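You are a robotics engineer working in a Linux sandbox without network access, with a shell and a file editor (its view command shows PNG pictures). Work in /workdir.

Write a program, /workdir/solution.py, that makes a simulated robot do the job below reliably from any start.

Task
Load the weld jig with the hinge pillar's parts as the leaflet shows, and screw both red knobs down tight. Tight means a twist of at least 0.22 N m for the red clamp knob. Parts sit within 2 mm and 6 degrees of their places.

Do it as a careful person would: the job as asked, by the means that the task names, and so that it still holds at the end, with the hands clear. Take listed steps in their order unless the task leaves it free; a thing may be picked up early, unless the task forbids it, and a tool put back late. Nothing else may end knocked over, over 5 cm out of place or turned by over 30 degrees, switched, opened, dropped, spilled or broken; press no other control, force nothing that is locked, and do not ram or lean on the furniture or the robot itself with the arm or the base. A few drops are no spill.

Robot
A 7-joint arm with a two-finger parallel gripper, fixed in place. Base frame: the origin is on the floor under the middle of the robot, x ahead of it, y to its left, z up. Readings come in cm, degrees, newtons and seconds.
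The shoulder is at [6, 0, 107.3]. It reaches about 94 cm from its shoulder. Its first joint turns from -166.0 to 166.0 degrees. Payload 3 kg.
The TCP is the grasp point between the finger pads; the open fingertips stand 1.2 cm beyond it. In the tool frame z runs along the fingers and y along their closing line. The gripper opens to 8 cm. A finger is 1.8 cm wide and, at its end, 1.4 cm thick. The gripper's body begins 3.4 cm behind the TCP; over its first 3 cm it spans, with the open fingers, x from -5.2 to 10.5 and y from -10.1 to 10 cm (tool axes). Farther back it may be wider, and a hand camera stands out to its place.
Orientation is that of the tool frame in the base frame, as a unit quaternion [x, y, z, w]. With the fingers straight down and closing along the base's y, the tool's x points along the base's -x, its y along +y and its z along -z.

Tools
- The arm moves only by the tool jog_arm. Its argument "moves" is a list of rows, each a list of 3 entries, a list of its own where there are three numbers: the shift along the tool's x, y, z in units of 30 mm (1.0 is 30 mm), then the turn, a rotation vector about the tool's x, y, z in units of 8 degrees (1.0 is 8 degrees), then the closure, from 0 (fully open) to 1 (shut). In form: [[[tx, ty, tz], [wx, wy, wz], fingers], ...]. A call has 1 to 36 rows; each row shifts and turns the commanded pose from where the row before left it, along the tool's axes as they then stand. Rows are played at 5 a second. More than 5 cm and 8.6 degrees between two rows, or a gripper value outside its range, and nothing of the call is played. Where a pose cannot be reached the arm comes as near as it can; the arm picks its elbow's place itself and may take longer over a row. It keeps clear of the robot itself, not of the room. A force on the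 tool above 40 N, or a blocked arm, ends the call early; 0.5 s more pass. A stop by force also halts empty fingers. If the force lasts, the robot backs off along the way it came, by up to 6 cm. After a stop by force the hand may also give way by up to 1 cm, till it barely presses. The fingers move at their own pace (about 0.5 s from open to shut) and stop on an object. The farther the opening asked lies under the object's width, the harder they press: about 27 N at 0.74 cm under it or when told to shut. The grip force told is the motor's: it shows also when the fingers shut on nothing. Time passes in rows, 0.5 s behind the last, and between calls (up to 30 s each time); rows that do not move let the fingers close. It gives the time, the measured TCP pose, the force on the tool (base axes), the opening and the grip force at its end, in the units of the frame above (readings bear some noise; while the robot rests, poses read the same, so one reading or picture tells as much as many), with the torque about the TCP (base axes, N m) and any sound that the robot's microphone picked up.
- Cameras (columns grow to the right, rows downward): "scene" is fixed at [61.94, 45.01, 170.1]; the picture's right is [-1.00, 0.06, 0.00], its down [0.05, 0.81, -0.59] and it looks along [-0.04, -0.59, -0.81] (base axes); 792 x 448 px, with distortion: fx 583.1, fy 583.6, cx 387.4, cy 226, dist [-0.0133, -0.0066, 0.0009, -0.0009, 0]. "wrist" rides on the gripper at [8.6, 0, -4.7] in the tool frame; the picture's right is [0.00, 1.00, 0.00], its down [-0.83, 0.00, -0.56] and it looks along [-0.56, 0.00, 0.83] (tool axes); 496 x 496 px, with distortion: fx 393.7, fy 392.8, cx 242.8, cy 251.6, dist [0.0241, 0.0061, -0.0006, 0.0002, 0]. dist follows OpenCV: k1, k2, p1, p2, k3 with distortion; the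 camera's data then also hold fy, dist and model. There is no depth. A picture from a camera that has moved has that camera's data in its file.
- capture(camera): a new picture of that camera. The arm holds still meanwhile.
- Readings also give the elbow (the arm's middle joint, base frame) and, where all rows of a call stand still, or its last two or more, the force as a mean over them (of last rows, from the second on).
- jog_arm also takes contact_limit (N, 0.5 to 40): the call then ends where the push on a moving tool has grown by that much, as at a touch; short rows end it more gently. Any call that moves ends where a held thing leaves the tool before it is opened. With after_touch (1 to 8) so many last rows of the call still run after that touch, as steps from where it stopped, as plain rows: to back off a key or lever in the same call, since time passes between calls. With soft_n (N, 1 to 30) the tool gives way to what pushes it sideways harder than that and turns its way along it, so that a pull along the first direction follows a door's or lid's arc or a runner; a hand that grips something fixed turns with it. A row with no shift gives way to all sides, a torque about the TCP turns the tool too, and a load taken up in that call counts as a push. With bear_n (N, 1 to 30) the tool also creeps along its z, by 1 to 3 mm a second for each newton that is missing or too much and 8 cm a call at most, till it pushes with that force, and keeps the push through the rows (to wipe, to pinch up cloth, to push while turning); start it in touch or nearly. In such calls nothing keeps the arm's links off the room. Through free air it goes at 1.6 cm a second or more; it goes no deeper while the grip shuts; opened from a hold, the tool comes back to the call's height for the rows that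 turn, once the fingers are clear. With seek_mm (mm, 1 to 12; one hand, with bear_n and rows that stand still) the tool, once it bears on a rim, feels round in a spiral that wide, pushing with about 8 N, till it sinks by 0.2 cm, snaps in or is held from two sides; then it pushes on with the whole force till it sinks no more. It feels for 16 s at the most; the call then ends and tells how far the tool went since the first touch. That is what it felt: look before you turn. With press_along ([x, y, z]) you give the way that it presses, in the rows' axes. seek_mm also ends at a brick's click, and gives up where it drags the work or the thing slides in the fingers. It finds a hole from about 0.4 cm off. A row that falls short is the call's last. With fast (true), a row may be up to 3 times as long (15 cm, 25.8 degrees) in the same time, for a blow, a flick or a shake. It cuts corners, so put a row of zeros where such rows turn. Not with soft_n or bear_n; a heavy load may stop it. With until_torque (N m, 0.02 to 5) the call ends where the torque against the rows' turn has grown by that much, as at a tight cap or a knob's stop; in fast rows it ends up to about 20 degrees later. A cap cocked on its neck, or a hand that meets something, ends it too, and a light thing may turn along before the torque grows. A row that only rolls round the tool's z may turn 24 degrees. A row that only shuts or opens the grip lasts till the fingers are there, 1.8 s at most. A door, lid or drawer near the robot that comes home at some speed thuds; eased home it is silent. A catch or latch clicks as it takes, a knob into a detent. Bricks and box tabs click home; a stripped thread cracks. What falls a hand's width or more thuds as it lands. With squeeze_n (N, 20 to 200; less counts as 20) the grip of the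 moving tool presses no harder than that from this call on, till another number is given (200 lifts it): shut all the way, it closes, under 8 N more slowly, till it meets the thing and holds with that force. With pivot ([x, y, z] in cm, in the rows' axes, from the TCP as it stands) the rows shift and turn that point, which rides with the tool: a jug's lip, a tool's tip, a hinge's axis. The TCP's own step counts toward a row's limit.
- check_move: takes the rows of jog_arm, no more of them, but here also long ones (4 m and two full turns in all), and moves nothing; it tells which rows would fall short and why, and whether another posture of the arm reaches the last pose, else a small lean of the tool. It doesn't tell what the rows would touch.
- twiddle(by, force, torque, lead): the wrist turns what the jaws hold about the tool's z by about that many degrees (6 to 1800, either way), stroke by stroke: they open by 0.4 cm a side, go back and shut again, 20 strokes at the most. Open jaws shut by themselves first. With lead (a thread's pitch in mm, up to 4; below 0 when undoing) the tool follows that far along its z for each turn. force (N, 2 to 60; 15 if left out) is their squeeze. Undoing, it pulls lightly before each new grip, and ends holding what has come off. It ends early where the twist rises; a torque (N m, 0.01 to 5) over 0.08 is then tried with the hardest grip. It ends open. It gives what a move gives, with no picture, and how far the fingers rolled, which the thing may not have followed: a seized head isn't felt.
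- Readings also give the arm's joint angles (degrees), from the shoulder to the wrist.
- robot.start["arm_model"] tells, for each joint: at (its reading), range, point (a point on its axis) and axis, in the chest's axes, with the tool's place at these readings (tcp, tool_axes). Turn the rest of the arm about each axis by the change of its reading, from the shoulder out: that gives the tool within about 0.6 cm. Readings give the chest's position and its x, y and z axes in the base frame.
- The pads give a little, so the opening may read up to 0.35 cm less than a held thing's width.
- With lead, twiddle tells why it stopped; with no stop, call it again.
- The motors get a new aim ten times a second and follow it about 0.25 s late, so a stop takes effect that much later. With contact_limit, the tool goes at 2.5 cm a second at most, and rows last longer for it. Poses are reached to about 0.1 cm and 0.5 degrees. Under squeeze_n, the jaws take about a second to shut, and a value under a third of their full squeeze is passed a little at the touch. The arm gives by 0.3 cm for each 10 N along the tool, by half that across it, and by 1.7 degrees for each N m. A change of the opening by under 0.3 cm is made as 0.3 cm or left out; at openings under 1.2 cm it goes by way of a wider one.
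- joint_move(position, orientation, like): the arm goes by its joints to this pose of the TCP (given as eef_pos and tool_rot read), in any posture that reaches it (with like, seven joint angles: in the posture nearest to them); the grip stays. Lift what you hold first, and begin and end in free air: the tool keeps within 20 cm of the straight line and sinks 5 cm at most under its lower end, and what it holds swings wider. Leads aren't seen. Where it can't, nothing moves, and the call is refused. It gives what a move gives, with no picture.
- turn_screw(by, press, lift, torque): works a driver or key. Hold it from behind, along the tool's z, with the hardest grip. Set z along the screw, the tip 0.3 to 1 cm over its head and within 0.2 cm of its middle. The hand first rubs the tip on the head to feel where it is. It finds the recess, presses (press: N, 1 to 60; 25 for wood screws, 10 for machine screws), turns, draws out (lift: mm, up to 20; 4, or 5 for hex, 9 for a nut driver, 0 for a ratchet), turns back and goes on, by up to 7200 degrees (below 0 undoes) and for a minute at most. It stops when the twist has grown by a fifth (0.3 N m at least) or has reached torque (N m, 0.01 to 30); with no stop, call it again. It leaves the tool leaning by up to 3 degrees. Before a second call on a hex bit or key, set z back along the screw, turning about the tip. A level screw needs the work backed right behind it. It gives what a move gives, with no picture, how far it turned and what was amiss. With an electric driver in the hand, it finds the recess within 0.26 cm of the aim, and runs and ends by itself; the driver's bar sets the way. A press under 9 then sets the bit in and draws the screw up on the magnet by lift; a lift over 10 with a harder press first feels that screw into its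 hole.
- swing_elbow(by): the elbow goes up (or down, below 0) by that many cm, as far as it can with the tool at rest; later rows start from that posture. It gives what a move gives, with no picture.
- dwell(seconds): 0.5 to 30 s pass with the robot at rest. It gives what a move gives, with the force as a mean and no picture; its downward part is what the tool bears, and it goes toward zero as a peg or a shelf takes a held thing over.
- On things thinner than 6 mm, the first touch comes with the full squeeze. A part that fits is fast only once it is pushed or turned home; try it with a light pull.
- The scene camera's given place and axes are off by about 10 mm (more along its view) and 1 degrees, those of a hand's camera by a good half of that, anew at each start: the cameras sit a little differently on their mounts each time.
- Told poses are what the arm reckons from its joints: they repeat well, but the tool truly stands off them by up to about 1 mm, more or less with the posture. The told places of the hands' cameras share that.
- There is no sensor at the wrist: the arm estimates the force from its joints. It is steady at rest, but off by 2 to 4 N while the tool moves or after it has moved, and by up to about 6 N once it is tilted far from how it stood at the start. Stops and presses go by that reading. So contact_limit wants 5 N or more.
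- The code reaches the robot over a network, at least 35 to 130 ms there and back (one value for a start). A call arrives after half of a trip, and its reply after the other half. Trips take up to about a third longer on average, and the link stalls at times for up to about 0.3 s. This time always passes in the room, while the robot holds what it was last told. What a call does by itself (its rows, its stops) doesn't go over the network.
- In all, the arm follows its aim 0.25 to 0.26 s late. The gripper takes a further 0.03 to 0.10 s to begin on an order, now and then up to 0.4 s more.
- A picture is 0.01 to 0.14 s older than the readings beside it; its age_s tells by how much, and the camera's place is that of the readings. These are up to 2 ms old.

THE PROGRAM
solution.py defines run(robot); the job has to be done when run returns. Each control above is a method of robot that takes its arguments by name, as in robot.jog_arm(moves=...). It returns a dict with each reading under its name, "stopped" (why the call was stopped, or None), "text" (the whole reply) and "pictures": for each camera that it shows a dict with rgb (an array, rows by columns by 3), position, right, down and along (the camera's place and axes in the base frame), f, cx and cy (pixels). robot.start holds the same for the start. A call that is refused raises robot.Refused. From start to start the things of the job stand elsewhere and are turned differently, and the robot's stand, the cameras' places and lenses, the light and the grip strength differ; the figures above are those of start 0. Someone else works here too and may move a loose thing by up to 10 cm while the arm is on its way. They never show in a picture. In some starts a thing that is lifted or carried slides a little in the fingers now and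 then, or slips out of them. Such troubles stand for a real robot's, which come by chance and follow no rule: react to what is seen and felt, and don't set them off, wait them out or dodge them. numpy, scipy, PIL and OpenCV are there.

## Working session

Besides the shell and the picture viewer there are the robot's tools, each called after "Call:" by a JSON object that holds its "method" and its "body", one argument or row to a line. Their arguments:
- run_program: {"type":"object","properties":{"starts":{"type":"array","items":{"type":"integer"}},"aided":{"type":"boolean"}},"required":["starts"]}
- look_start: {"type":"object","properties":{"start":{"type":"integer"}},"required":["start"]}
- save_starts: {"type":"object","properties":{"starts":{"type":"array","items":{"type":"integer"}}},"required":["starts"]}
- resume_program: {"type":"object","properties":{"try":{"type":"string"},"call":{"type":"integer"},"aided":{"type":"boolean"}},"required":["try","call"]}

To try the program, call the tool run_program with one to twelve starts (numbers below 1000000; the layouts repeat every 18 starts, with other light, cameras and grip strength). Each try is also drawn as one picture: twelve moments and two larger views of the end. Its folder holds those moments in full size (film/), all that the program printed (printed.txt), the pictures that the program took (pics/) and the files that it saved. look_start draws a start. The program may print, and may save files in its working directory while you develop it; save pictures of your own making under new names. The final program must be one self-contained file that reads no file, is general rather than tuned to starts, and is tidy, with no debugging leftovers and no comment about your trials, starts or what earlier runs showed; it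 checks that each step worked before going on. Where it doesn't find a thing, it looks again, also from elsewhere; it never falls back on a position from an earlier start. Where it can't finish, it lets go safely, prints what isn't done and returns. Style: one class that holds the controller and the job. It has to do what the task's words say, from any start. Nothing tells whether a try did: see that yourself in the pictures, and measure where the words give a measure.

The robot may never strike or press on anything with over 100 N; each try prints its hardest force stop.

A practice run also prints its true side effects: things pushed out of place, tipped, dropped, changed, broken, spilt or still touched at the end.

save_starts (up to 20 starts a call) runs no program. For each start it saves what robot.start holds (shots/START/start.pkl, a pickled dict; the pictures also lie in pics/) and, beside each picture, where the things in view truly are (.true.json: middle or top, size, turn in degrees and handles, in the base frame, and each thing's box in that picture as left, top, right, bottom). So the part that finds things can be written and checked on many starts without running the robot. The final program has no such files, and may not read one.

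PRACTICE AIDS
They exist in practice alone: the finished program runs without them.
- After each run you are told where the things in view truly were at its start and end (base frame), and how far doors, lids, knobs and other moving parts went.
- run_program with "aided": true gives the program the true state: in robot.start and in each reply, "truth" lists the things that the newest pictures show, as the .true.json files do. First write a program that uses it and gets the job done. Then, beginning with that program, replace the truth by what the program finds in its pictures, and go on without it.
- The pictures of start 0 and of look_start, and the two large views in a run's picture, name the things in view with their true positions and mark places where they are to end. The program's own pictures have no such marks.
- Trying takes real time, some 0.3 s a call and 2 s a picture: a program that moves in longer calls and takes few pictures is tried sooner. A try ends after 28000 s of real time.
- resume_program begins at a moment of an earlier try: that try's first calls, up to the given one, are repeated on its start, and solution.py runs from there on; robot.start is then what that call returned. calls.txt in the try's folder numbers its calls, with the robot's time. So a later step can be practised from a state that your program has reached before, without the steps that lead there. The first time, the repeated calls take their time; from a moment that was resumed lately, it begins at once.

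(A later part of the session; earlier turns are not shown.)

```bash
cd /workdir && cat src/d_find.py
```

```text
    # ---------------------------------------------------------------- finding things

    def spot_jig(self, view):
        """Pose of the jig in a picture, from its two copper blocks, or None."""
        warm = cv2.morphologyEx((view.red - view.blue > 0.3).astype(np.uint8), cv2.MORPH_OPEN, np.ones((3, 3)))
        blocks = []
        for contour in cv2.findContours(warm, cv2.RETR_EXTERNAL, cv2.CHAIN_APPROX_SIMPLE)[0]:
            rim = self.back_project(view, contour[:, 0], self.bench + 2)[:, :2].astype(np.float32)
            middle, sides, _ = cv2.minAreaRect(rim)
            if 2.5 < min(sides) < 6 and 4.5 < max(sides) < 8.5:
                blocks.append(np.array([*middle, self.bench]))
        fits = []
        for first, second in combinations(blocks, 2):
            if abs(norm(first - second) - 21.2) < 2.5:
                middle = (first + second) / 2
                along = (first - second) * np.sign(np.cross(first - second, middle - self.shoulder)[2])
                pose = frame(middle, bearing(along) * UP)
                fits.append(self.locate(view, SimpleNamespace(kind="jig"), pose, (0.6, 0.6, 1, 1, 1, 2), step=0.3))
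        pose, share = max(fits, key=lambda fit: fit[1], default=(None, 0))
        return pose if share > 0.4 else None

    def find_jig(self):
        """Looks over the bench from high up until the jig shows."""
        for radius, direction in product((55, 70, 40), (10, 45, -25, 80, -60)):
            place = self.shoulder * (1, 1, 0) + carry(spin(direction), np.array([[radius, 0, self.bench]]))[0]
            view = self.look_at(place, 55, slants=(15, 25), headings=[180])
            pose = self.spot_jig(view) if view else None
            if pose is not None:
                self.jig = SimpleNamespace(kind="jig", seat=None,
                                           pose=frame((*pose[:2, 3], self.bench), bearing(pose[:3, 0]) * UP))
                self.things.append(self.jig)
                return True
        return False

    def on_jig(self, x, y, z=0.0):
        return carry(self.jig.pose, np.array([[x, y, z]], float))[0]

    def over_bench(self, point, margin=0.0):
        x, y, _ = carry(inv(self.jig.pose), point[None])[0]
        return abs(x) < 58 - margin and -20.5 + margin < y < 30.5 - margin

    def calibrate(self):
        """Looks at the jig from several sides and solves for its pose and the camera's mount."""
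        views, matches = [], []
        for x, distance, slant, heading in ((0, 30, 0, 180), (8, 22, 40, 180), (5, 23, 30, 100),
                                            (-8, 20, 10, 180), (-5, 23, 30, 260), (0, 26, 15, 340)):
            view = self.look_at(self.on_jig(x, 0, 2), distance, slants=[slant], headings=[heading, heading - 15])
            if view:
                pose, share = self.locate(view, self.jig, self.jig.pose, (0.8, 0.8, 0.6, 1, 1, 1), step=0.25)
                if share > 0.35:
                    views.append(view)
                    matches.append(self.match(view, self.jig, pose, 2))
        if len(views) < 4:
            return False
        pose, spread = self.jig.pose, (2, 2, 0.5, 0, 0, 3)
        for scale in (10, 3, 1):
            pose = self.solve(matches, pose, self.jig.pose, frame(pose[:3, 3]), spread, scale, calibrate=True)
        self.jig.pose, share = self.fit(views, self.jig, pose, spread, reaches=(3, 2, 2), calibrate=True)
        self.bench = self.jig.pose[2, 3]
        eyes, readings = np.array([view.eye for view in views]), np.array([view.reading for view in views])
        rates = np.vstack([*(np.c_[reading[:3, :3], np.eye(3)] for reading in readings), 0.3 * np.eye(6)[3:]])
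        offsets = np.linalg.lstsq(rates, np.r_[(eyes - readings)[:, :3, 3].ravel(), 0, 0, 0], rcond=None)[0]
        turn = Rotation.from_matrix((inv(readings) @ eyes)[:, :3, :3]).mean().as_rotvec(degrees=True)
        self.camera, self.bias = frame(offsets[:3], turn), self.bias + offsets[3:]
        self.aim = self.tool
        around = self.project(views[0], grid(steps(16, 0.5), (-8.5, -8, 8, 8.5), [0]), self.jig.pose)
        self.tint = [np.median(self.sample(layer, around)) for layer in (views[0].red, views[0].blue)]
        return share > 0.4

    def find_leaflet(self):
        """Finds the leaflet that stands behind the jig, to keep clear of it."""
        leaflet = SimpleNamespace(kind="leaflet", seat=None)
        for distance, slants in ((58, (30, 40)), (66, (20, 45))):
            view = self.look_at(self.on_jig(0, 26, 8), distance, slants=slants, headings=[180])
            if view:
                foot = self.jig.pose @ frame((0, 22, 0.9))
                leaflet.pose, share = self.locate(view, leaflet, foot @ frame(turn=(-30, 0, 0)),
                                                  (6, 5, 0.3, 2, 0, 7), foot, step=0.5)
                if share > 0.45:
                    self.things.append(leaflet)
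                    return

    def mask(self, view, colour):
        """Pixels that have a colour, judged against the bench's tint."""
        red, blue = view.red - self.tint[0], view.blue - self.tint[1]
        return {"bench": (red < 0.12) & (np.abs(blue) < 0.12),
                "grey": (red + blue > 0.16) & (red > 0.06) & (red < 0.36),
                "brown": (red > 0.24) & (red < 0.7) & (blue > -0.2) & (blue < 0.14),
                "yellow": (red > 0.08) & (blue < -0.12),
                "red": (red > 0.45) & (blue > -0.12)}[colour].astype(np.uint8)

    def unexplained(self, view):
        """Pixels over the bench that show neither the fingers nor a known thing."""
        green = cv2.morphologyEx(self.mask(view, "bench"), cv2.MORPH_OPEN, np.ones((9, 9)))
        area = np.zeros_like(green)
        if green.any():
            cv2.fillConvexPoly(area, cv2.convexHull(cv2.findNonZero(green)), 1)
        area = cv2.dilate(area, np.ones((41, 41)))
        shapes = [(view.tool, grid(*box)) for box in self.finger_boxes(view)]
        shapes += [(thing.pose, corners) for thing in self.things for corners in MODELS[thing.kind].corners]
        for pose, corners in shapes:
            if carry(inv(view.eye) @ pose, corners)[:, 2].min() > 1:
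                outline = cv2.convexHull(np.rint(self.project(view, corners, pose)).astype(np.int32))
                cv2.fillConvexPoly(area, outline, 0)
                cv2.polylines(area, [outline], True, 0, 3)
        return area

    def patches(self, view, kind, step):
        """The unexplained pixels that have a part's colour, and their larger patches, sampled a step apart."""
        model = MODELS[kind]
        mask = cv2.morphologyEx(self.mask(view, model.colour) & self.unexplained(view), cv2.MORPH_OPEN, np.ones((2, 2)))
        scale = view.lens[0, 0] / (view.eye[2, 3] - self.bench)
        filled = cv2.morphologyEx(mask, cv2.MORPH_CLOSE, np.ones((int(1.4 * scale),) * 2))
        _, labels, boxes, _ = cv2.connectedComponentsWithStats(cv2.dilate(filled, np.ones((3, 3))))
        patches = []
        for label, (left, top, width, height, area) in enumerate(boxes[1:], 1):
            if area > 0.2 * scale ** 2 * np.prod(np.sort(np.ptp(model.bounds, axis=1))[:2]):
                pixels = grid(np.arange(left, left + width, step * scale), np.arange(top, top + height, step * scale))
                patches.append(pixels[self.sample(labels, pixels) == label])
        return mask, [patch for patch in patches if len(patch)]

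    def detect(self, view, kind):
        """Adds the parts of a kind that stand upright on the bench in a picture."""
        model, probe = MODELS[kind], SimpleNamespace(kind=kind)
        step, mark = 0.15 + 0.03 * model.radius, model.body.mean(0)
        tips = model.body[(model.body @ grid((-1, 1), (-1, 1), [1]).T).argmax(0)]
        mask, patches = self.patches(view, kind, step)
        for patch in patches:
            marks = frame(self.back_project(view, patch, self.bench + mark[2]))
            poses, scores = [np.zeros((0, 4, 4))], [np.zeros(0)]
            for turn in spin(np.arange(0, 360 / model.folds - 3, np.degrees(1.5 * step / model.radius))):
                trials = marks @ turn @ frame(-mark)
                trials = trials[self.sample(mask, self.project(view, tips, trials)).sum(1) >= len(tips) - 1]
                cover = self.sample(mask, self.project(view, model.body, trials)).mean(1)
                trials, cover = trials[cover > 0.7], cover[cover > 0.7]
                if len(trials):
                    poses.append(trials)
                    scores.append(self.scan(view, probe, trials[len(trials) // 2], trials, 1.5) + 0.3 * cover)
            poses, scores = np.concatenate(poses), np.concatenate(scores)
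            scores[scores < 0.45] = -np.inf
            fits = [self.fit([view], probe, pose, (0.5, 0.5, 0, 0, 0, 8), reaches=(4, 3, 2))
                    for pose in self.distinct(model, poses, scores, 4, 3 * step)]
            for pose, share in sorted(fits, key=lambda fit: -fit[1]):
                if share > 0.5 and not self.occupied(kind, pose):
                    self.note(kind, pose, share, examined=False)

    def note(self, kind, pose, share, examined):
        self.things.append(SimpleNamespace(kind=kind, pose=pose, share=share, examined=examined,
                                           staged=False, seat=None))

    def occupied(self, kind, pose):
        """Whether a part at this pose would overlap a known thing."""
        middles = np.vstack([self.middle(other.kind, other.pose) for other in self.things])
        return self.distance(pose, MODELS[kind].bounds[None], middles) < 0

    @staticmethod
    def middle(kind, pose):
        return carry(pose, MODELS[kind].middle[None])[..., 0, :]

    def loose(self, kind):
        return [thing for thing in self.things if thing.kind == kind and thing.seat is None]

    def survey(self):
        """Looks along the bench and adds the parts that show, the large ones first."""
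        views = [self.look_at(self.on_jig(x, 2), 44, slants=(10, 25, 40)) for x in (-46, -23, 0, 23, 46)]
        for kind in sorted(SEATS, key=lambda kind: -np.prod(np.ptp(MODELS[kind].bounds, axis=1)[:2])):
            for view in filter(None, views):
                self.detect(view, kind)

    def strip(self, view):
        """Dims the lines of the known things in a picture's field of edge directions, so that they prove nothing."""
        along, across = grid(steps(4, 0.7), steps(2.1, 0.7)).T
        for thing in self.things:
            pixels, normals = self.normals(view, *self.outline(view, thing, thing.pose, creases=True), thing.pose)
            normals = normals[:, None]
            spots = pixels[:, None] + across[:, None] * normals + along[:, None] * normals[..., ::-1] * (1, -1)
            known = self.agreement(view.field, spots, normals) > 0.6 * np.abs(self.sample(view.field, spots))
            columns, rows = np.rint(spots[known]).astype(int).T
            view.field[rows, columns] *= 0.28 / np.maximum(np.abs(view.field[rows, columns]), 0.28)

    def votes(self, view, model, poses, places, step):
        """For each of a model's poses about one middle, how well its edges show when moved to each place."""
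        eye, middle = view.eye @ self.mount, carry(poses[0], model.middle[None])
        cell = max(1, round(0.6 * step * view.lens[0, 0] / norm(middle - eye[:3, 3])))
        centre = self.project(view, middle)
        half = int(np.abs(self.project(view, model.hull, poses) - centre).max() / cell) + 2
        cells = np.rint(self.project(view, places) / cell).astype(int)
        first, last = cells.min(0), cells.max(0)
        pixels = np.stack(np.meshgrid(*map(np.arange, first - half, last + half + 1)), -1) * cell
        disc = cv2.getStructuringElement(cv2.MORPH_ELLIPSE, (2 * cell + 1,) * 2)
        layers = [cv2.dilate((self.blurred(view, 0.8) * turn).real.astype(np.float32), disc)
                  for turn in np.exp(-0.25j * np.pi * np.arange(8))]
        layers = np.array([np.clip(self.sample(layer, pixels), 0.1, 0.6) - 0.35 for layer in layers], np.float32)
        windows = np.lib.stride_tricks.sliding_window_view(layers, (last - first + 1)[::-1], (1, 2))
        index = (cells - first) @ (1, last[0] - first[0] + 1)
        votes = np.zeros((len(poses), len(places)), np.float32)
        for i, pose in enumerate(poses):
            spots, normals = self.normals(view, *self.sketch(model, (inv(pose) @ eye)[:3, 3]), pose)
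            columns, rows = np.rint((spots - centre) / cell).astype(int).T + half
            marked = np.zeros(windows.shape[:3], bool)
            marked[np.rint(bearing(normals) / 22.5).astype(int) % 8, rows, columns] = True
            votes[i] = windows[marked].sum(0).ravel()[index]
        return votes

    def evidence(self, views, thing, pose):
        """How much of a thing's outline shows in the pictures, less what is missing, as a share of its girth."""
        total = 0
        for view in views:
            seen = self.match(view, thing, pose, 2)
            if seen:
                spots = seen.found - seen.miss[:, None] * seen.normals
                crowd = (norm(spots[:, None] - spots, axis=2) < 5).sum(1)
                scale = view.lens[0, 0] / norm(view.eye[:3, 3] - pose[:3, 3])
                total += np.sum((seen.weight * np.exp(-0.5 * seen.miss ** 2) - 0.35) / crowd) * 8 / scale
        return total / len(views) / (2 * np.pi * MODELS[thing.kind].radius)

    def likely_places(self, views, model, centre, step):
        """Points around a centre that are in sight and show a part's colour, and the highest top to lie on there."""
        cloud = self.obstacles()
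        top = min(cloud[norm((cloud - centre)[:, :2], axis=1) < 10, 2].max(initial=self.bench), self.bench + 8)
        places = grid(steps(7, step), steps(7, step), np.arange(self.bench + 0.5, top + min(model.radius, 5.5), step))
        places[:, :2] += centre[:2]
        coloured = np.zeros(len(places))
        for view in views:
            mask = cv2.morphologyEx(self.mask(view, model.colour), cv2.MORPH_OPEN, np.ones((2, 2)))
            coloured += self.sample(cv2.dilate(mask, np.ones((21, 21))), self.project(view, places))
        places = places[coloured >= 2]
        if len(places):
            places = places[~np.all([self.hidden(places + 0.3 * UP, view.eye[:3, 3]) for view in views], 0)]
        return places, top

    def guesses(self, views, kind, centre):
        """Yields the poses near a point, in any attitude, at which a part's edges show best, height by height."""
        model = MODELS[kind]
        step, angle = 0.2 + 0.09 * min(model.radius, 7), 15 if kind in RESTS else 7.5
        sides = [(tilt, side) for tilt in np.arange(0, 91 if kind == "tube" else 181 if kind in RESTS else 46, angle)
                 for side in np.linspace(0, 360 / model.folds,
                                         1 + int(359 / angle * np.sin(np.radians(tilt)) / model.folds), False)]
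        attitudes = (spin(np.arange(0, 360, angle))[:, None] @ tipped(*np.transpose(sides))).reshape(-1, 4, 4)
        attitudes = attitudes @ frame(-model.middle)
        depths = -carry(attitudes, model.hull)[..., 2].min(1)
        all_places, top = self.likely_places(views, model, centre, step)
        levels = (all_places[:, 2] - self.bench) // 4
        for places in (all_places[levels == level] for level in np.unique(levels)):
            resting = np.abs(places[:, 2] - depths[:, None] - (self.bench + top) / 2) < (top - self.bench) / 2 + step
            middle = np.array([*centre[:2], places[:, 2].mean()])
            poses, resting = frame(middle) @ attitudes[resting.any(1)], resting[resting.any(1)]
            if len(poses):
                votes = sum(self.votes(view, model, poses, places, step) for view in views)
                votes[~resting] = -np.inf
                poses[:, :3, 3] += places[votes.argmax(1)] - middle
                yield from self.distinct(model, poses, votes.max(1), 12, step + 0.15 * model.radius)

    def settle(self, kind, pose):
        """The nearest pose in which a part rests on the bench, if that is close by; else None."""
        model, down = MODELS[kind], -pose[2, :3]
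        rests = np.concatenate([tipped(*rest[:2]) @ model.twins for rest in [(0, 0), *RESTS.get(kind, [])]])
        rest = -rests[(-rests[:, 2, :3] @ down).argmax(), 2, :3]
        angle = angle_between(rest, down)
        pose = pose @ frame(model.middle, unit(np.cross(rest, down)) * angle) @ frame(-model.middle)
        height = carry(pose, model.hull)[:, 2].min() - self.bench
        return raised(pose, -height) if angle < 18 and height < 0.8 else None

    def possible(self, kind, pose):
        """Whether a part at this pose would lie on something and cut through nothing."""
        model, cut = MODELS[kind], []
        for corners in model.corners:
            spokes = carry(raised(pose, 0.3), np.vstack([corners.mean(0), 0.8 * corners + 0.2 * corners.mean(0)]))
            own = [(carry(inv(thing.pose), spokes), MODELS[thing.kind].boxes) for thing in self.things]
            cut.append(np.any([self.screened(ends[1:], ends[0], boxes) for ends, boxes in own], 0).mean())
        height = carry(pose, model.hull)[:, 2].min() - self.bench
        gap = min(height, -self.lifts(pose[None], model.bounds[None], self.obstacles(), 0.1)[0])
        return height > -0.4 and gap < 0.4 and np.mean(cut) < 0.15

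    def recognise(self, views, kind, centre):
        """Finds a part that lies in any attitude near a point. Returns its pose and the evidence for it.
        The open seats are tried first, and a rest on the bench is likelier than any other pose."""
        probe, fits = SimpleNamespace(kind=kind), []
        for seat in map(self.seat_pose, self.open_seats(kind)):
            pose, share = self.fit(views, probe, seat, (0.1, 0.1, 0.1, 1, 1, 1), reaches=(4, 3, 2))
            if share > 0.55 and norm((seat[:3, 3] - centre)[:2]) < 9:
                return pose, share
        for view in views:
            self.strip(view)
        for guess in self.guesses(views, kind, centre):
            rough = self.fit(views, probe, guess, (1, 1, 1, 15, 15, 15), frame(self.middle(kind, guess)),
                             reaches=(9, 7, 5, 4))[0]
            for pose, spread, bonus in ((rough, (0.3, 0.3, 0.3, 5, 5, 5), 0),
                                        (self.settle(kind, rough), (0.5, 0.5, 0, 0, 0, 8), 0.05)):
                if pose is not None:
                    pose = self.fit(views, probe, pose, spread, frame(self.middle(kind, pose)))[0]
                    if self.possible(kind, pose):
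                        fits.append((pose, self.evidence(views, probe, pose) + bonus))
        return max(fits, key=lambda fit: fit[1], default=(None, 0))

    def examine(self, kind, place):
        """Looks at a place from three sides for a part of a kind, however it lies; tells whether one was found.
        A faint or far find is looked at once more."""
        model, centre, finds = MODELS[kind], np.array([*place[:2], self.bench + 2]), []
        self.set_fingers(8)
        for again in (False, True):
            views = [self.look_at(centre, 19 + 1.8 * model.radius - 3 * again, slants=slants, headings=headings)
                     for slants, headings in (((0, 15, 30), (180, 150, 210, 340)), ((30, 40, 20), range(90, 151, 15)),
                                              ((30, 40, 20), range(210, 301, 15)))]
            finds.append(self.recognise(list(filter(None, views)), kind, centre))
            pose, evidence = finds[-1]
            if evidence < 0.03 or (evidence > 0.25 and norm(self.middle(kind, pose) - centre) < 6):
                break
            centre = self.middle(kind, pose)
        pose, evidence = max(finds, key=lambda find: find[1])
        if evidence > 0.08:
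            self.note(kind, pose @ spin(bearing(-pose[2, :3]) * (model.folds > 2)), 1.0, examined=True)
        return evidence > 0.08

    def missing(self, kind):
        return sum(thing.kind == kind for thing in self.things) < len(SEATS[kind])

    def forget(self, thing):
        self.things = [other for other in self.things if other is not thing]
        self.lost = np.array([*self.middle(thing.kind, thing.pose)[:2], self.bench])

    def leads(self, kind, lost):
        """Yields places where a missing part may be: where it went missing, wherever
        pictures of the bench show its colour, the nearest first, and on the jig."""
        places = [self.on_jig(x, y) for x, y in product((-12, 12, -35, 35, -52, 52), (-8, 14))]
        along_jig = [self.on_jig(x, 0) for x in (0, -12, 12)]
        if lost is not None:
            yield lost
            places = sorted([lost, *places], key=lambda place: norm(place - lost))
        for number, place in enumerate(places):
            view = self.look_at(place, 38, slants=(10, 25, 40))
            if view:
                patches = [self.back_project(view, patch, self.bench + 1) for patch in self.patches(view, kind, 0.3)[1]]
                spots = [patch.mean(0) for patch in patches
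                         if np.ptp(patch, axis=0).max() < 2 * MODELS[kind].radius + 4 and self.over_bench(patch.mean(0))]
                yield from sorted(spots, key=lambda spot: norm(spot - place))
            if number == 0 and lost is not None:
                yield from sorted((spot for spot in along_jig if norm(spot - lost) < 16),
                                  key=lambda spot: norm(spot - lost))
        yield from along_jig

    def search(self, kind):
        """Looks for a part that went missing or, if none did, for all of the kind that are not known."""
        lost, self.lost, tried = self.lost, None, []
        if lost is None and not self.missing(kind):
            return
        for place in self.leads(kind, lost):
            if all(norm((place - other)[:2]) > 3.5 for other in tried):
                if not self.examine(kind, place):
                    tried.append(place)
                elif lost is not None or not self.missing(kind):
                    return

    def free_spot(self, thing):
        """A place for a thing, well within reach, where a picture shows bare bench, or None."""
        radius = min(MODELS[thing.kind].radius, 9)
        spots = carry(self.jig.pose, grid(steps(44, 2), steps(12, 2) + 2, [0]))
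        spots = spots[np.abs(norm((spots - self.shoulder)[:, :2], axis=1) - 56) < 14]
        room = norm(spots[:, None, :2] - self.obstacles()[::5, :2], axis=2).min(1) - radius
        merit = np.minimum(room, 10) - 0.05 * sum(norm(spots - each.pose[:3, 3], axis=1) for each in (thing, self.jig))
        disc = np.vstack([circle(0, 0, ring, 0, 40) for ring in np.arange(0.5, radius + 3, 0.5)])
        for _ in range(4):
            looked_at = spots[merit.argmax()]
            view = self.look_at(looked_at, 38, slants=(10, 25, 40))
            if view:
                bare = self.sample(self.mask(view, "bench"), self.project(view, spots[:, None] + disc)).mean(1) > 0.99
                if (bare & (room > 2)).any():
                    return spots[np.where(bare & (room > 2), merit, -np.inf).argmax()]
            merit[norm(spots - looked_at, axis=1) < 12] -= 100
        return None
```

```bash
cd /workdir && cat src/e_plan.py
```

```text
    # ---------------------------------------------------------------- choosing a grasp

    def grasps(self, kind, grip):
        """Tool poses on a pair of faces, in the part's frame, and what each costs in firmness."""
        axis, middle, length, height, _ = grip
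        folds = MODELS[kind].folds
        faces = frame(middle, {"x": (0, 0, 90), "y": (0, 0, 0), "z": (90, 0, 0)}[axis])
        along, upward, pitch, flip = grid(steps(min(length, 3) + 0.5, 0.5 if length > 1 else 0.2),
                                          steps(height + 1.05, 0.15 if height < 2.5 else 0.4),
                                          np.arange(0, 15 if folds > 2 and axis == "z" else 360, 7.5),
                                          [0] if folds > 1 and axis != "z" and not any(middle[:2]) else (0, 180)).T
        tools = frame(np.c_[along, 0 * along, upward]) @ spin(flip) @ frame(turn=(180, 0, 0))
        tools = tools @ frame(turn=np.outer(pitch, (0, 1, 0)))
        pad = grid(steps(0.8, 0.2), [0], np.arange(-0.5, 1.11, 0.2))
        spots = np.abs(carry(tools, pad))
        touch = np.clip(0.5 + ((length, height) - spots[..., ::2]) / 0.2, 0, 1).prod(-1)
        area = touch.sum(1)
        centres = touch @ pad / np.maximum(area, 1e-6)[:, None]
        tools = faces @ tools
        lever = dot(carry(tools, centres[:, None])[:, 0] - MODELS[kind].body.mean(0), faces[:3, 0])
        cost = 4 * (1 - area / area.max()) ** 2 + 0.8 * norm(centres - (0, 0, 0.3), axis=1) ** 2
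        cost += 1.5 * centres[:, 0] ** 2 + (1.5 if kind == "channel" else 0.08) * lever ** 2
        firm = area > 0.35 * area.max()
        return tools[firm], cost[firm]

    @staticmethod
    def tightness(room):
        return np.where(room < 0.1, np.inf, 8 * np.maximum(0, 0.35 - room) ** 2 + 0.8 * np.maximum(0, 0.6 - room) ** 2)

    def stances(self, poses, tools, boxes, cloud, lean):
        """The ways to have the tool at each grasp of a part that may lie at any of some poses."""
        stances = poses[:, None].astype(np.float32) @ tools.astype(np.float32)
        cost = np.full(stances.shape[:2], np.inf)
        usable = (stances[..., 2, 2] < -np.cos(np.radians(lean))) & (self.headroom(stances, boxes) > 0.1)
        chosen = stances[usable]
        heading, tilt = self.unfold(chosen)[:, 3], norm(self.unfold(chosen)[:, 4:], axis=1)
        cost[usable] = (self.strain(chosen) + tilt / 60 + (tilt / 60) ** 2 + np.abs(heading - 180) / 300
                        + self.tightness(self.headroom(chosen, boxes) + 0.15))
        near = norm(cloud[:, None, :2] - np.unique(poses[:, :2, 3].round(), axis=0), axis=2).min(1) < 30
        return SimpleNamespace(poses=stances, cost=cost, boxes=boxes, cloud=cloud[near], room=np.full(cost.shape, 0.6))

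    def cheapest(self, cost, sides):
        """The grasp, and its stance on each side, with the least cost. The room around a stance is
        only measured once it leads; the point that comes nearest is then held against all the others."""
        for _ in range(400):
            totals = [side.cost + self.tightness(side.room) for side in sides]
            total = cost + sum(each.min(0) for each in totals)
            best = total.argmin()
            if not np.isfinite(total[best]):
                break
            choice, settled = [each[:, best].argmin() for each in totals], True
            for side, each, stance in zip(sides, totals, choice):
                apart = self.distances(side.poses[stance, best], side.boxes, side.cloud)
                if apart.min(initial=np.inf) < side.room[stance, best] - 0.02:
                    live = np.isfinite(each + total)
                    nearest = self.distances(side.poses[live], side.boxes, side.cloud[[apart.argmin()]])[:, 0]
                    side.room[live] = np.minimum(side.room[live], nearest)
                    settled = False
            if settled:
                return total[best], best, choice
        return None

    def plan(self, thing, grip, goals, prices, leans, skew=(0, 0, 0)):
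        """Best way to take a thing by a pair of faces and to set it down at one of the goal poses, or None.
        Each goal has its price; the tool may lean so far where it takes and where it puts. With a skew the
        open fingers come down turned by that much to the faces, and turn the thing as they close."""
        model, width, spread = MODELS[thing.kind], grip[4], thing.kind == "channel"
        take, release = (2.6, 3.4) if spread else (max(width + 1.2, 1.5), max(width + 0.7, 1.3))
        take = min(8, take + norm(skew) / 15)
        tools, cost = self.grasps(thing.kind, grip)
        closing = tools[0, :3, 1]
        starts = thing.pose @ model.twins
        if thing.kind == "tube" and thing.pose[2, 2] < 0.5:
            starts = np.concatenate([starts, starts @ frame(2 * model.middle, (180, 0, 0))])
        starts = starts[np.abs(starts[:, 2, :3] @ closing) < 0.8]
        ends = (goals[:, None] @ model.twins).reshape(-1, 4, 4)
        kept = np.unique(ends.round(3) + 0, axis=0, return_index=True)[1]
        kept = kept[np.abs(ends[kept, 2, :3] @ closing) < (0.03 if model.folds > 2 and grip[0] != "z" else 0.36)]
        if not len(starts) or not len(kept):
            return None
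        ends, goal = ends[kept], kept // model.folds
        askew = tools.copy()
        askew[:, :3, :3] = (frame(turn=skew) @ tools)[:, :3, :3]
        cloud = self.obstacles(without=thing)
        taking = self.stances(starts, askew, self.hand(width, take), cloud, leans[0])
        able = np.isfinite(taking.cost).any(0)
        if not able.any():
            return None
        tools, askew, cost = tools[able], askew[able], cost[able]
        taking.poses, taking.cost, taking.room = taking.poses[:, able], taking.cost[:, able], taking.room[:, able]
        putting = self.stances(raised(ends, 0.1), tools, self.hand(width, release), cloud, leans[1])
        putting.cost += prices[goal, None]
        across = np.abs(dot(model.surface - grip[1], closing))
        beside = across < width / 2 + 1.2 if spread else across > width / 2 + 0.05
        checks = [(tools, self.hand(take, take if spread else width)[:len(FINGER)], model.surface[beside]),
                  (tools, PALM, model.surface)] + [(askew, self.hand(take), model.surface)] * any(skew)
        sides = [SimpleNamespace(poses=poses[None], cost=np.zeros((1, len(tools))), boxes=boxes, cloud=points,
                                 room=np.full((1, len(tools)), 0.6)) for poses, boxes, points in checks]
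        found = self.cheapest(cost + 0.7 * self.setbacks * self.dice.random(len(cost)), [taking, putting, *sides])
        if not found:
            return None
        total, best, (start, end, *_) = found
        return SimpleNamespace(cost=total + norm(skew) / 15, start=starts[start], end=ends[end], goal=goal[end],
                               tool=askew[best], part=inv(tools[best]), width=width, take=take, release=release)

    def plan_fitting(self, thing, seats):
        """Best way to bring a thing straight to one of the seats, or None."""
        goals = np.array([self.seat_pose(seat) for seat in seats])
        prices = 0.01 * norm((goals - thing.pose)[:, :3, 3], axis=1)
        return self.plan(thing, GRIPS[thing.kind][0], goals, prices, (55, 10 if thing.kind == "knob" else 55))

    def landings(self, thing, closing):
        """Yields poses over a level top in which a thing can be let go, and their prices. It may be left
        turned about the fingers' closing line, short of a rest, as long as it falls into that rest by itself."""
        model = MODELS[thing.kind]
        for tilt, side, moves in [(0, 0, 0)] + RESTS.get(thing.kind, []) * (not self.stands(thing)):
            rest = min(tipped(tilt, side) @ model.twins, key=lambda twin: round(abs(twin[2, :3] @ closing), 3))
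            for short in (0, 15, -15, 30, -30, 45, -45, 58, -58, 68, -68):
                angles = np.copysign(np.arange(abs(short) + 8), short)
                poses = rest @ frame(turn=np.outer(angles, closing)) @ frame(-model.balance)
                heights = -carry(poses, model.hull)[..., 2].min(1)
                if short == 0 or np.all(np.diff(heights[3:]) > 0):
                    for fall in (0, 1.2):
                        yield raised(poses[abs(short)], heights[abs(short)] + fall), 10 * moves + abs(short) / 25 + fall

    def plan_staging(self, thing, spot):
        """Best way to move a thing to a spot on the bench, as near to upright as can be, or None.
        A tipped part is best left with its top toward the robot. If the fingers find no room square
        to its faces, they are tried askew."""
        upward, plans = thing.pose[2, :3], []
        for angle in (0, 15, 30):
            for number, grip in enumerate(GRIPS[thing.kind]):
                closing = np.eye(3)["xyz".index(grip[0])]
                poses, prices = map(np.array, zip(*self.landings(thing, closing)))
                goals = (frame(spot) @ spin(np.arange(0, 360, 45))[:, None] @ poses).reshape(-1, 4, 4)
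                outward = np.maximum(goals[:, :3, 2] @ unit((spot - self.shoulder) * (1, 1, 0)) + 0.5, 0)
                prices = np.tile(prices, 8) + 2 * outward * (np.tile(prices, 8) >= 10) + (number > 0)
                axes = [upward, -upward, np.cross(closing, upward), np.cross(upward, closing)]
                for axis in axes[:1 if angle == 0 else 2 if self.stands(thing) else 4]:
                    plans.append(self.plan(thing, grip, goals, prices, (80, 95), angle * unit(axis)))
                best = min(filter(None, plans), key=lambda plan: plan.cost, default=None)
                if best and best.cost < 3:
                    break
            if best or thing.kind == "channel":
                break
        return best

    def plan_nudge(self, thing):
        """A pose at which the shut fingers touch the top of a thing, and a shift that
        draws it from there to where it has more room; or None."""
        model, hand = MODELS[thing.kind], self.hand(0)
        own, balance = carry(thing.pose, model.surface), carry(thing.pose, model.balance[None])[0]
        cloud = self.obstacles(without=thing)
        cloud = cloud[(cloud[:, 2] > own[:, 2].min() + 0.35) & (norm(cloud - balance, axis=1) < 30)]
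        x, y, heading = grid(steps(1.2, 0.4), steps(1.2, 0.4), np.arange(90, 361, 22.5)).T
        tools = self.fold(np.c_[balance + np.c_[x, y, 0 * x], heading, 0 * x, 0 * x])
        tools = raised(tools, np.maximum(self.lifts(tools, hand[:1], own, -0.1), -9) + 0.1)
        cost = self.strain(tools) + np.hypot(x, y) + self.tightness(self.headroom(tools, hand))
        shifts = np.vstack([circle(0, 0, length, 0, 16) for length in (1.5, 3, 4.5)])
        room = [np.min(norm((cloud - balance - shift)[:, :2], axis=1) - cloud[:, 2] + balance[2], initial=8)
                for shift in shifts]
        merit = room + 0.1 * norm(shifts, axis=1) + 0.5 * self.setbacks * self.dice.random(len(shifts))
        inner = balance + 0.9 * (own - balance) + 0.15 * UP
        for shift in shifts[np.argsort(-merit)]:
            if self.hidden(inner, inner + shift, thing).mean() < 0.05 and self.over_bench(balance + shift, 4):
                way = frame(np.outer(np.linspace(0, 1, 5), shift))
                for i in np.argsort(cost)[:np.isfinite(cost).sum():2]:
                    if all(self.distance(step @ tools[i], hand, cloud) > 0.15 for step in way):
                        return tools[i], shift
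        return None

    def stands(self, thing):
        """Whether a part stands upright on the bench."""
        return thing.pose[2, 2] > 0.999 and thing.pose[2, 3] < self.bench + 0.1

    def seat_pose(self, seat):
        return self.jig.pose @ frame(seat[:3], seat[3] * UP)
```

```bash
cd /workdir && cat src/f_job.py; cat dev/hooks.py dev/drops.py dev/full.py
```

```text
    # ---------------------------------------------------------------- handling a part

    def holding(self):
        """Whether the fingers' gap is that of the held part."""
        width = self.grasp.width
        return max(0.4 * width, width - 0.5) < self.state["finger_gap"] < width + 0.5

    def measure_hold(self, wide=True):
        """Measures how the held part lies in the fingers; returns the share of its edges that fits."""
        view, thing = self.look(), self.held
        steady = self.fit([view], thing, thing.pose, [0.03] * 3 + [0.5] * 3, view.tool, reaches=(3, 2))[1]
        pose, share = self.locate(view, thing, thing.pose, (0.3, 0.1, 0.3, 2, 4, 2), view.tool)
        if share < 0.55 and wide:
            wider = self.locate(view, thing, thing.pose, (0.8, 0.1, 0.8, 2, 10, 2), view.tool, step=0.22)
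            pose, share = wider if wider[1] > share + 0.1 else (pose, share)
        if share > max(steady + 0.1, 0.4 if wide else 0.55):
            thing.pose, self.grasp.part = pose, inv(view.tool) @ pose
        return max(share, steady)

    def check_hold(self):
        """Whether the held part is felt and seen in the fingers."""
        return self.holding() and self.measure_hold() > 0.4

    def holding_at(self, pose):
        """The tool's pose that puts the held part at a pose."""
        return pose @ inv(self.grasp.part)

    def let_go(self):
        """Frees the held part and draws the hand back from it."""
        self.set_fingers(self.grasp.release)
        self.held.pose, self.held = self.tool @ self.grasp.part, None
        self.rise(3, 0.6)
        self.glide(raised(self.aim @ frame((0, 0, -2)), 2))

    def set_down(self, tool):
        """Takes the tool to a pose where the held part touches down, and lets go.
        Tells whether the part was still in the fingers then."""
        if self.holding() and not self.travel(raised(tool, 3)) and self.holding():
            tool = raised(self.aim, self.bench + 1.3 - self.aim[2, 3])
        if self.holding() and self.feel(raised(tool, 0.8)):
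            self.feel(raised(tool, 0.05), 0.25)
        kept = self.holding()
        self.let_go()
        return kept

    def put_back(self):
        """Gives up a hold. The part, if it is still there, goes back to where it was taken; it is then looked for."""
        thing = self.held
        self.setbacks += self.holding()
        self.set_down(self.grasp.start @ self.grasp.tool)
        self.forget(thing)

    def pick(self, thing, plan):
        """Looks at a part from close by, grips it as planned and lifts it; tells whether it is in the fingers."""
        self.set_fingers(plan.take)
        if not self.travel(raised(plan.start @ plan.tool @ frame((0, 0, -4)), 4)):
            self.setbacks += 1
            return False
        pose, share = self.locate(self.look(), thing, plan.start, (0.5, 0.5, 0, 0, 0, 4))
        if share < (0.35 if thing.examined else 0.72 if MODELS[thing.kind].folds == 1 else 0.5):
            self.forget(thing)
            return False
        thing.pose = plan.start = pose
        grip = pose @ plan.tool
        back = unit(UP - grip[2, 1] * grip[:3, 1])
        self.glide(frame(4 * back) @ grip)
        if self.feel(frame(0.8 * back) @ grip):
            self.feel(grip, 0.25)
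        if not self.near(self.tool, grip, 0.35, 3):
            self.glide(frame(5 * back) @ self.aim, 0.8)
            self.setbacks += 1
            self.forget(thing)
            return False
        self.set_fingers(5.6 if thing.kind == "channel" else 0)
        self.held, self.grasp = thing, plan
        miss = (inv(self.tool) @ grip)[:3, 3]
        plan.part = frame(miss * (1, 0, 1)) @ plan.part
        if self.holding() and self.feel(raised(self.aim, 3), 0.5, 16):
            if self.check_hold():
                return True
            self.put_back()
        else:
            self.setbacks += 1
            self.let_go()
            self.forget(thing)
        return False

    def nudge(self, thing):
        """Draws a part that the fingers can't get round into the open, with their tips on its top."""
        plan = self.plan_nudge(thing)
        if plan:
            tool, shift = plan
            self.set_fingers(0)
            if self.travel(raised(tool, 3)):
                if not self.feel(raised(tool, -0.3), 0.25):
                    self.rise(-0.12)
                    self.feel(frame(shift) @ self.aim, 0.3, 15)
                self.rise(4)

    def stage(self, thing):
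        """Moves a part that can't go straight to its seat to a spot where it is easier to take."""
        spot = self.free_spot(thing)
        plan = self.plan_staging(thing, spot) if spot is not None else None
        if not plan:
            self.nudge(thing)
            self.setbacks += 1
            self.forget(thing)
        elif self.pick(thing, plan):
            if self.travel(self.holding_at(raised(plan.end, 3))):
                self.measure_hold()
            if self.set_down(self.holding_at(plan.end)) and plan.end[2, 2] > 0.999:
                thing.pose, thing.staged, thing.examined = plan.end, True, False
            else:
                self.forget(thing)

    def is_seated(self, kind, pose, seat, slack=1.0):
        model = MODELS[kind]
        offset = max(inv(seat) @ pose @ model.twins, key=np.trace)
        turn = turn_of(offset) * (1, 1, model.folds <= 2)
        return norm(offset[:2, 3]) < 0.25 * slack and abs(offset[2, 3]) < 0.28 * slack and norm(turn) < 4 * slack

    def has_room(self, tool):
        """Whether the hand can stand at a pose and open there."""
        boxes = self.hand(self.grasp.width, self.grasp.release)
        return np.isfinite(self.strain(tool)) and self.distance(tool, boxes, self.obstacles()) > -0.05

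    def lower(self, pose):
        """Lowers the held part from the tips of its pins to a pose; tells whether it went down.
        Where it rubs on the way, it is eased a little and goes on."""
        kind, goal = self.held.kind, self.holding_at(raised(pose, 0.1))
        if self.feel(raised(goal, ENTRY[kind] - 1), 0.2):
            for shift in circle(0, 0, 0.05, 0.15, 4):
                if self.feel(goal, 0.35, 8) or not self.holding() or self.near(self.tool, goal, 0.25, 3):
                    break
                goal = self.holding_at(raised(frame(shift * (1, 1, 0)) @ pose, 0.1))
                self.glide(raised(goal, self.tool[2, 3] - goal[2, 3] + shift[2]))
        if not self.holding():
            return False
        self.measure_hold(wide=False)
        return self.is_seated(kind, self.held.pose, raised(self.grasp.end, 0.1), 1.4)

    def start_thread(self, pose):
        """Sets the held knob on its stud and turns it a little; a light pull tells whether it took."""
        self.feel(self.holding_at(raised(pose, 0.2)), 0.15)
        height = (self.tool @ self.grasp.part)[2, 3] - pose[2, 3] - 0.08
        turned = self.holding_at(raised(pose, height) @ spin(np.arange(0, -61, -6)))
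        return (self.holding() and not self.follow(turned)
                and not self.feel(raised(self.aim, 0.8), 0.1) and self.holding())

    def insert(self):
        """Carries the held part over its seat and brings it onto the pins, trying again if it catches."""
        kind, end = self.held.kind, self.grasp.end
        hover = raised(end, max(ENTRY[kind] + 1, self.bench + 6.2 - end[2, 3]))
        if not self.travel(self.holding_at(hover)):
            return False
        for shift in [(0, 0, 0), (0, 0, 0), *circle(0, 0, 0.17, 0, 4)]:
            if not self.check_hold() or not self.has_room(self.holding_at(raised(end, 0.1))):
                return False
            pose = frame(shift) @ end
            self.glide(self.holding_at(frame(shift) @ hover), 1.0)
            if self.holding() and self.feel(self.holding_at(raised(pose, ENTRY[kind] + 0.35))):
                if self.start_thread(pose) if kind == "knob" else self.lower(pose):
                    return True
            if self.holding():
                self.rise(self.holding_at(hover)[2, 3] - self.aim[2, 3], 0.5)
        return False

    def tighten(self, seat):
        """Screws down the knob that stands on a stud; tells whether the twist rose as asked."""
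        self.set_fingers(5.2)
        centred = self.fold(np.array([*raised(seat, 2.7)[:3, 3], 180, 0, 0]))
        if not self.travel(raised(centred, 4)) or not self.feel(centred):
            return False
        roll = self.state["joint angles"][6]
        for torque in KNOB_TORQUES:
            self.state = self.robot.twiddle(by=1800, lead=1.25, torque=torque)
            if self.state["stopped"]:
                break
        tight = "twist" in (self.state["stopped"] or "")
        self.aim = self.tool
        rolled = self.state["joint angles"][6] - roll
        rolled += (turn_of(inv(centred) @ self.aim)[2] - rolled + 180) % 360 - 180
        self.follow(self.aim @ spin(np.linspace(0, -rolled, int(abs(rolled) / 7) + 2)))
        self.rise(5)
        return tight

    def inspect(self, thing, seat):
        """Looks whether a part sits on its seat, from elsewhere too if need be."""
        for headings in (None, (120, 150), (210, 240)):
            view = self.look_at(seat[:3, 3], 18, slants=(15, 30), headings=headings) if headings else self.look()
            if view:
                pose, share = self.locate(view, thing, seat, (0.2, 0.2, 0.2, 2, 2, 3))
                if share > 0.5 and self.is_seated(thing.kind, pose, seat):
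                    return True
        return False

    # ---------------------------------------------------------------- the job

    def open_seats(self, kind):
        taken = [thing.seat for thing in self.things if thing.kind == kind]
        return [seat for seat in SEATS[kind] if seat not in taken]

    def seat_under(self, thing):
        """The open seat that a part is found on, or None. A knob may stand anywhere on its thread."""
        for seat in self.open_seats(thing.kind):
            for height in (0, 0.5, 1) if thing.kind == "knob" else [0]:
                if self.is_seated(thing.kind, thing.pose, raised(self.seat_pose(seat), height), 1.2):
                    return seat
        return None

    def bring(self, thing):
        """Takes a part to one of the open seats and returns that seat; or, failing that, nearer to being fitted."""
        seats = self.open_seats(thing.kind)
        plan = self.plan_fitting(thing, seats) if self.stands(thing) or thing.kind == "channel" else None
        if not plan or plan.cost > 7 + 5 * thing.staged + 2 * self.setbacks:
            self.stage(thing)
        elif self.pick(thing, plan):
            if not self.insert():
                self.put_back()
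                return None
            self.let_go()
            if thing.kind == "knob" or self.inspect(thing, plan.end):
                return seats[plan.goal]
            self.setbacks += 1
            self.forget(thing)
        return None

    def advance(self, thing):
        """One attempt to get a loose part fitted."""
        seat = self.seat_under(thing) or self.bring(thing)
        if seat:
            pose = self.seat_pose(seat)
            if thing.kind != "knob" or (self.tighten(pose) and self.inspect(thing, pose)):
                thing.pose, thing.seat, self.setbacks = pose, seat, 0
            else:
                self.setbacks += 1
                self.forget(thing)

    def load(self, kind):
        """Fills all seats of a kind, first with the parts that have fallen; tells whether that worked."""
        for _ in range(3 * len(SEATS[kind]) + 14):
            if not self.open_seats(kind) or self.setbacks > 7:
                break
            if self.lost is not None or not self.loose(kind):
                self.search(kind)
            if not self.loose(kind):
                break
            self.advance(max(self.loose(kind), key=lambda thing: (not self.stands(thing), thing.staged, thing.share)))
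        return not self.open_seats(kind)

    def work(self):
        """Does the job; returns what could not be done, or None."""
        if not self.find_jig():
            return "the jig was not found"
        self.find_leaflet()
        if not self.calibrate():
            return "the jig could not be measured"
        self.survey()
        for kind in SEATS:
            self.search(kind)
        for step, kind in enumerate(SEATS):
            if not self.load(kind):
                return "not fitted: " + ", ".join(list(SEATS)[step:])
        return None

    def run(self):
        try:
            undone = self.work()
        except self.robot.Refused as refusal:
            undone = f"the robot refused a move ({refusal})"
        self.aim = self.tool
        if self.held:
            self.put_back()
        self.rise(max(0, self.bench + 22 - self.aim[2, 3]), 2)
        print(f"Not done: {undone}." if undone else "The jig is loaded and both knobs are tight.")


def run(robot):
    JigLoader(robot).run()


# ======== practice hooks ========
import pickle, time
np.set_printoptions(precision=3, suppress=True, linewidth=200)
LOG = []; _T0 = time.time()
_out = open("verbose.txt", "w", buffering=1)
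_print = print
def print(*a, **k):
    _print(*a, file=_out, **k)
    if not str(a[0]).startswith("  "): _print(*a, **k)
_look = JigLoader.look
class _Spy:
    def __init__(s, robot): s.r = robot; s.start = robot.start; s.Refused = robot.Refused; s.n = 0; s.truth = robot.start.get('truth'); s.verbose = True
    def __getattr__(s, name):
        def call(**kw):
            if time.time() - _T0 > 3300: print('WALL LIMIT', s.n); raise RuntimeError('wall limit')
            out = getattr(s.r, name)(**kw); s.n += 1
            if name == 'capture':
                s.pic = out['pictures']['wrist']; s.truth = out.get('truth')
            elif s.verbose:
                extra = [x for x in out['text'].split('\n') if x.split(':')[0] not in ('time_s','eef_pos','tool_rot','force','moment','finger_gap','finger_force','joint angles','elbow','chest position','chest axes') and not x.startswith(('joints allow', 'mean force', 'stopped'))]
                k = {a: (len(b) if a == 'moves' else b) for a, b in kw.items()}
                if 'eef_pos' in out:
                    if out['stopped'] and not any(w in out['stopped'] for w in ('changed by as much', 'twist at the wrist')): print(f"  STOP #{s.n}", out['stopped'][:150])
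                    print(f"  #{s.n} {name} {k} t{out['time_s']} p{out['eef_pos']} F{out['force']} gap {out['finger_gap']} {out['finger_force']} q{[round(x) for x in out['joint angles']]}", (out['stopped'] or '')[:70], extra or '')
                else: print(f"  #{s.n} {name} {k}", out['text'])
            return out
        return call
def look(self):
    import sys
    v = _look(self)
    f = sys._getframe(1); names = []
    while f and len(names) < 3: names.append(f.f_code.co_name); f = f.f_back
    pic = {k: x for k, x in self.robot.pic.items() if k != 'rgb'}
    v.n = self.robot.n
    LOG.append(dict(n=self.robot.n, tag=names, pic=pic, state={k: x for k, x in self.state.items() if k not in ('pictures', 'truth', 'text')}, truth=self.robot.truth, mount=self.mount.copy(), bench=self.bench, camera=self.camera, bias=self.bias, tint=self.tint,
                    things=[dict(kind=t.kind, pose=t.pose.copy(), seat=t.seat, held=t is self.held, share=getattr(t, 'share', 0)) for t in self.things], part=None if not self.held else self.grasp.part.copy()))
    print(f'  #{self.robot.n} look', names[:2])
    pickle.dump(LOG, open('log.pkl', 'wb'))
    return v
JigLoader.look = look
def six(T): return np.r_[T[:3, 3], turn_of(T)]
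def _wrap(name, show):
    f = getattr(JigLoader, name)
    def g(self, *a, **k):
        t = time.process_time(); r = f(self, *a, **k)
        print(show(self, r, *a, **k), f'[{time.process_time() - t:.1f}s]')
        return r
    setattr(JigLoader, name, g)
def _truth(j, kind, pose):
    names = {'long pillar channel':'channel','black hinge plate':'hinge plate','brown bulkhead':'bulkhead','crush tube':'tube','yellow clamp bridge':'bridge','round weld nut':'nut','short closing plate':'closing plate','black saddle bracket':'saddle','red clamp knob':'knob'}
    t = j.robot.truth or []
    if isinstance(t, dict): t = t.get('things') or []
    c = carry(pose, MODELS[kind].middle[None])[0]
    t = [x for x in t if names.get(x['name']) == kind]
    if not t: return ''
    x = min(t, key=lambda x: norm(np.array(x['centre']) - c))
    return f"truth-est {np.round(np.array(x['centre']) - c, 2)} yaw {(x['yaw'] - bearing(pose[:3, 0]) + 90) % 180 - 90:.1f} tilt {x.get('tilt')}"
def _loc(j, r, view, thing, pose, spread, basis=None, **k):
    b = frame(pose[:3, 3]) if basis is None else basis
    d = inv(b) @ r[0] @ inv(pose) @ b; d[:3, 3] = (r[0] - pose)[:3, 3] @ b[:3, :3]
    LOG[-1].setdefault('fits', []).append(dict(kind=thing.kind, pose=r[0], share=r[1], prior=pose)); pickle.dump(LOG, open('log.pkl', 'wb'))
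    return f"  locate {thing.kind} share {r[1]:.2f} moved {six(d).round(2)} jig-frame {six(inv(j.jig.pose) @ r[0]).round(2) if j.jig else ''} {_truth(j, thing.kind, r[0])}"
_wrap('locate', _loc)
def _plan(j, p, th, *a, **k):
    return f"  plan {th.kind} r {norm((th.pose[:3,3]-j.shoulder)[:2]):.1f} " + (f"cost {p.cost:.2f} w {p.width} tcp {inv(p.part)[:3,3].round(2)} pick {j.unfold(p.start@p.tool)[3:].round()} put {j.unfold(p.end@inv(p.part))[3:].round()} tilt {_tilt(p.start)}->{_tilt(p.end)}" if p else 'NONE')
def _tilt(T): return round(float(angle_between(UP, T[:3, 2])))
def _rec(j, r, views, kind, centre):
    LOG[-1]['rec'] = dict(ns=[v.n for v in views], kind=kind, centre=centre, pose=r[0], share=r[1]); pickle.dump(LOG, open('log.pkl', 'wb'))
    return f"  recognise {kind} #{j.robot.n} {r[1]:.2f} " + ('' if r[0] is None else f"J {carry(inv(j.jig.pose) @ r[0], MODELS[kind].middle[None])[0].round(1)} tilt {_tilt(r[0])} side {bearing(-r[0][2,:3]):.0f} {_truth(j, kind, r[0])}")
_wrap('plan_fitting', _plan)
_wrap('plan_staging', _plan)
_wrap('recognise', _rec)
_wrap('feel', lambda j, r, goal, *a, **k: f"  felt {r} {six(inv(goal) @ j.tool).round(2)}")
_wrap('calibrate', lambda j, r: f"  calibrated {r} jig {six(j.jig.pose)} mount {six(j.mount)} bias {j.bias} cam {j.camera[:3,3]}")
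_wrap('survey', lambda j, r, *a, **k: f"  survey {[(t.kind, round(t.share, 2)) for t in j.things if t.seat is None and t.kind in SEATS]}")
_wrap('pick', lambda j, r, th, *a: f"  pick {th.kind} {r} #{j.robot.n}")
_wrap('insert', lambda j, r, *a: f"  insert {r} #{j.robot.n}")
for _n in ('lower', 'start_thread', 'check_hold', 'has_room', 'tighten', 'travel'):
    _wrap(_n, lambda j, r, *a, _n=_n: f"  {_n} {r} #{j.robot.n} {j.held.kind if j.held else ''}")
_wrap('inspect', lambda j, r, th, *a: f"  inspect {th.kind} {r} #{j.robot.n}")
_wrap('plan_nudge', lambda j, r, th: f"  nudge {th.kind} {'NONE' if not r else (six(inv(j.jig.pose) @ r[0]).round(1), (j.jig.pose[:3,:3].T @ r[1]).round(1))}")
_wrap('stage', lambda j, r, th: f"  stage {th.kind} #{j.robot.n}")
_wrap('forget', lambda j, r, th: f"  forget {th.kind} #{j.robot.n} at {th.pose[:3,3].round(1)}")
_wrap('load', lambda j, r, kind: f"{'  ' if r else ''}load {kind} {r} #{j.robot.n}")
# practice only: opens the fingers at random moments of a carry, to rehearse the recovery
RATE = 0.45
_rng = None; _count = {}
_travel = JigLoader.travel
def travel(self, goal):
    key = (self.held.kind, len(self.open_seats(self.held.kind))) if self.held else None
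    if self.held and _count.get(key, 0) < 1 and _rng.random() < (0.25 if key[0] == 'channel' else RATE):
        path = self.route(goal)
        if len(path) > 8:
            _count[key] = _count.get(key, 0) + 1
            k = int(_rng.integers(1, len(path) + 1)) if _rng.random() < 0.6 else int(_rng.integers(max(1, len(path) - 9), len(path) + 1))
            rows = self.rows(path[:k + 2])
            rows += [[[0, 0, 0], [0, 0, 0], 0]] * (k + 2 - len(rows))
            for row in rows[k:]: row[2] = 1 - (2.0 if key[0] == 'channel' else min(8, self.grasp.width + 1.6)) / 8
            cut = max(0, len(rows) - 36)
            for first in range(0, cut, 36): self.robot.jog_arm(moves=rows[first:min(first + 36, cut)])
            self.state = self.robot.jog_arm(moves=rows[cut:]); self.aim = self.tool
            self.set_fingers(2.0 if key[0] == 'channel' else 0)
            print(f"  DROP {key[0]} #{self.robot.n} row {k}/{len(path)} J {(inv(self.jig.pose) @ self.tool @ self.grasp.part)[:3,3].round(1)} holding {self.holding()}")
            if not self.holding(): return False
    return _travel(self, goal)
JigLoader.travel = travel
_load = JigLoader.load
def load(self, kind):
    ok = _load(self, kind); self.setbacks = 0; self.lost = None
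    return ok or kind not in ('channel', 'closing plate')
JigLoader.load = load
def run(robot):
    global _rng
    _rng = np.random.default_rng(int(robot.start['pictures']['wrist']['rgb'].sum()))
    j = JigLoader(_Spy(robot)); j.run()
    print('end', j.robot.n, 'calls', len(LOG), 'pics', round(time.process_time()), 's cpu', sum(_count.values()), 'drops')
def run(robot):
    j = JigLoader(_Spy(robot)); j.run()
    print('end', j.robot.n, 'calls', len(LOG), 'pics', round(time.process_time()), 's cpu')
```

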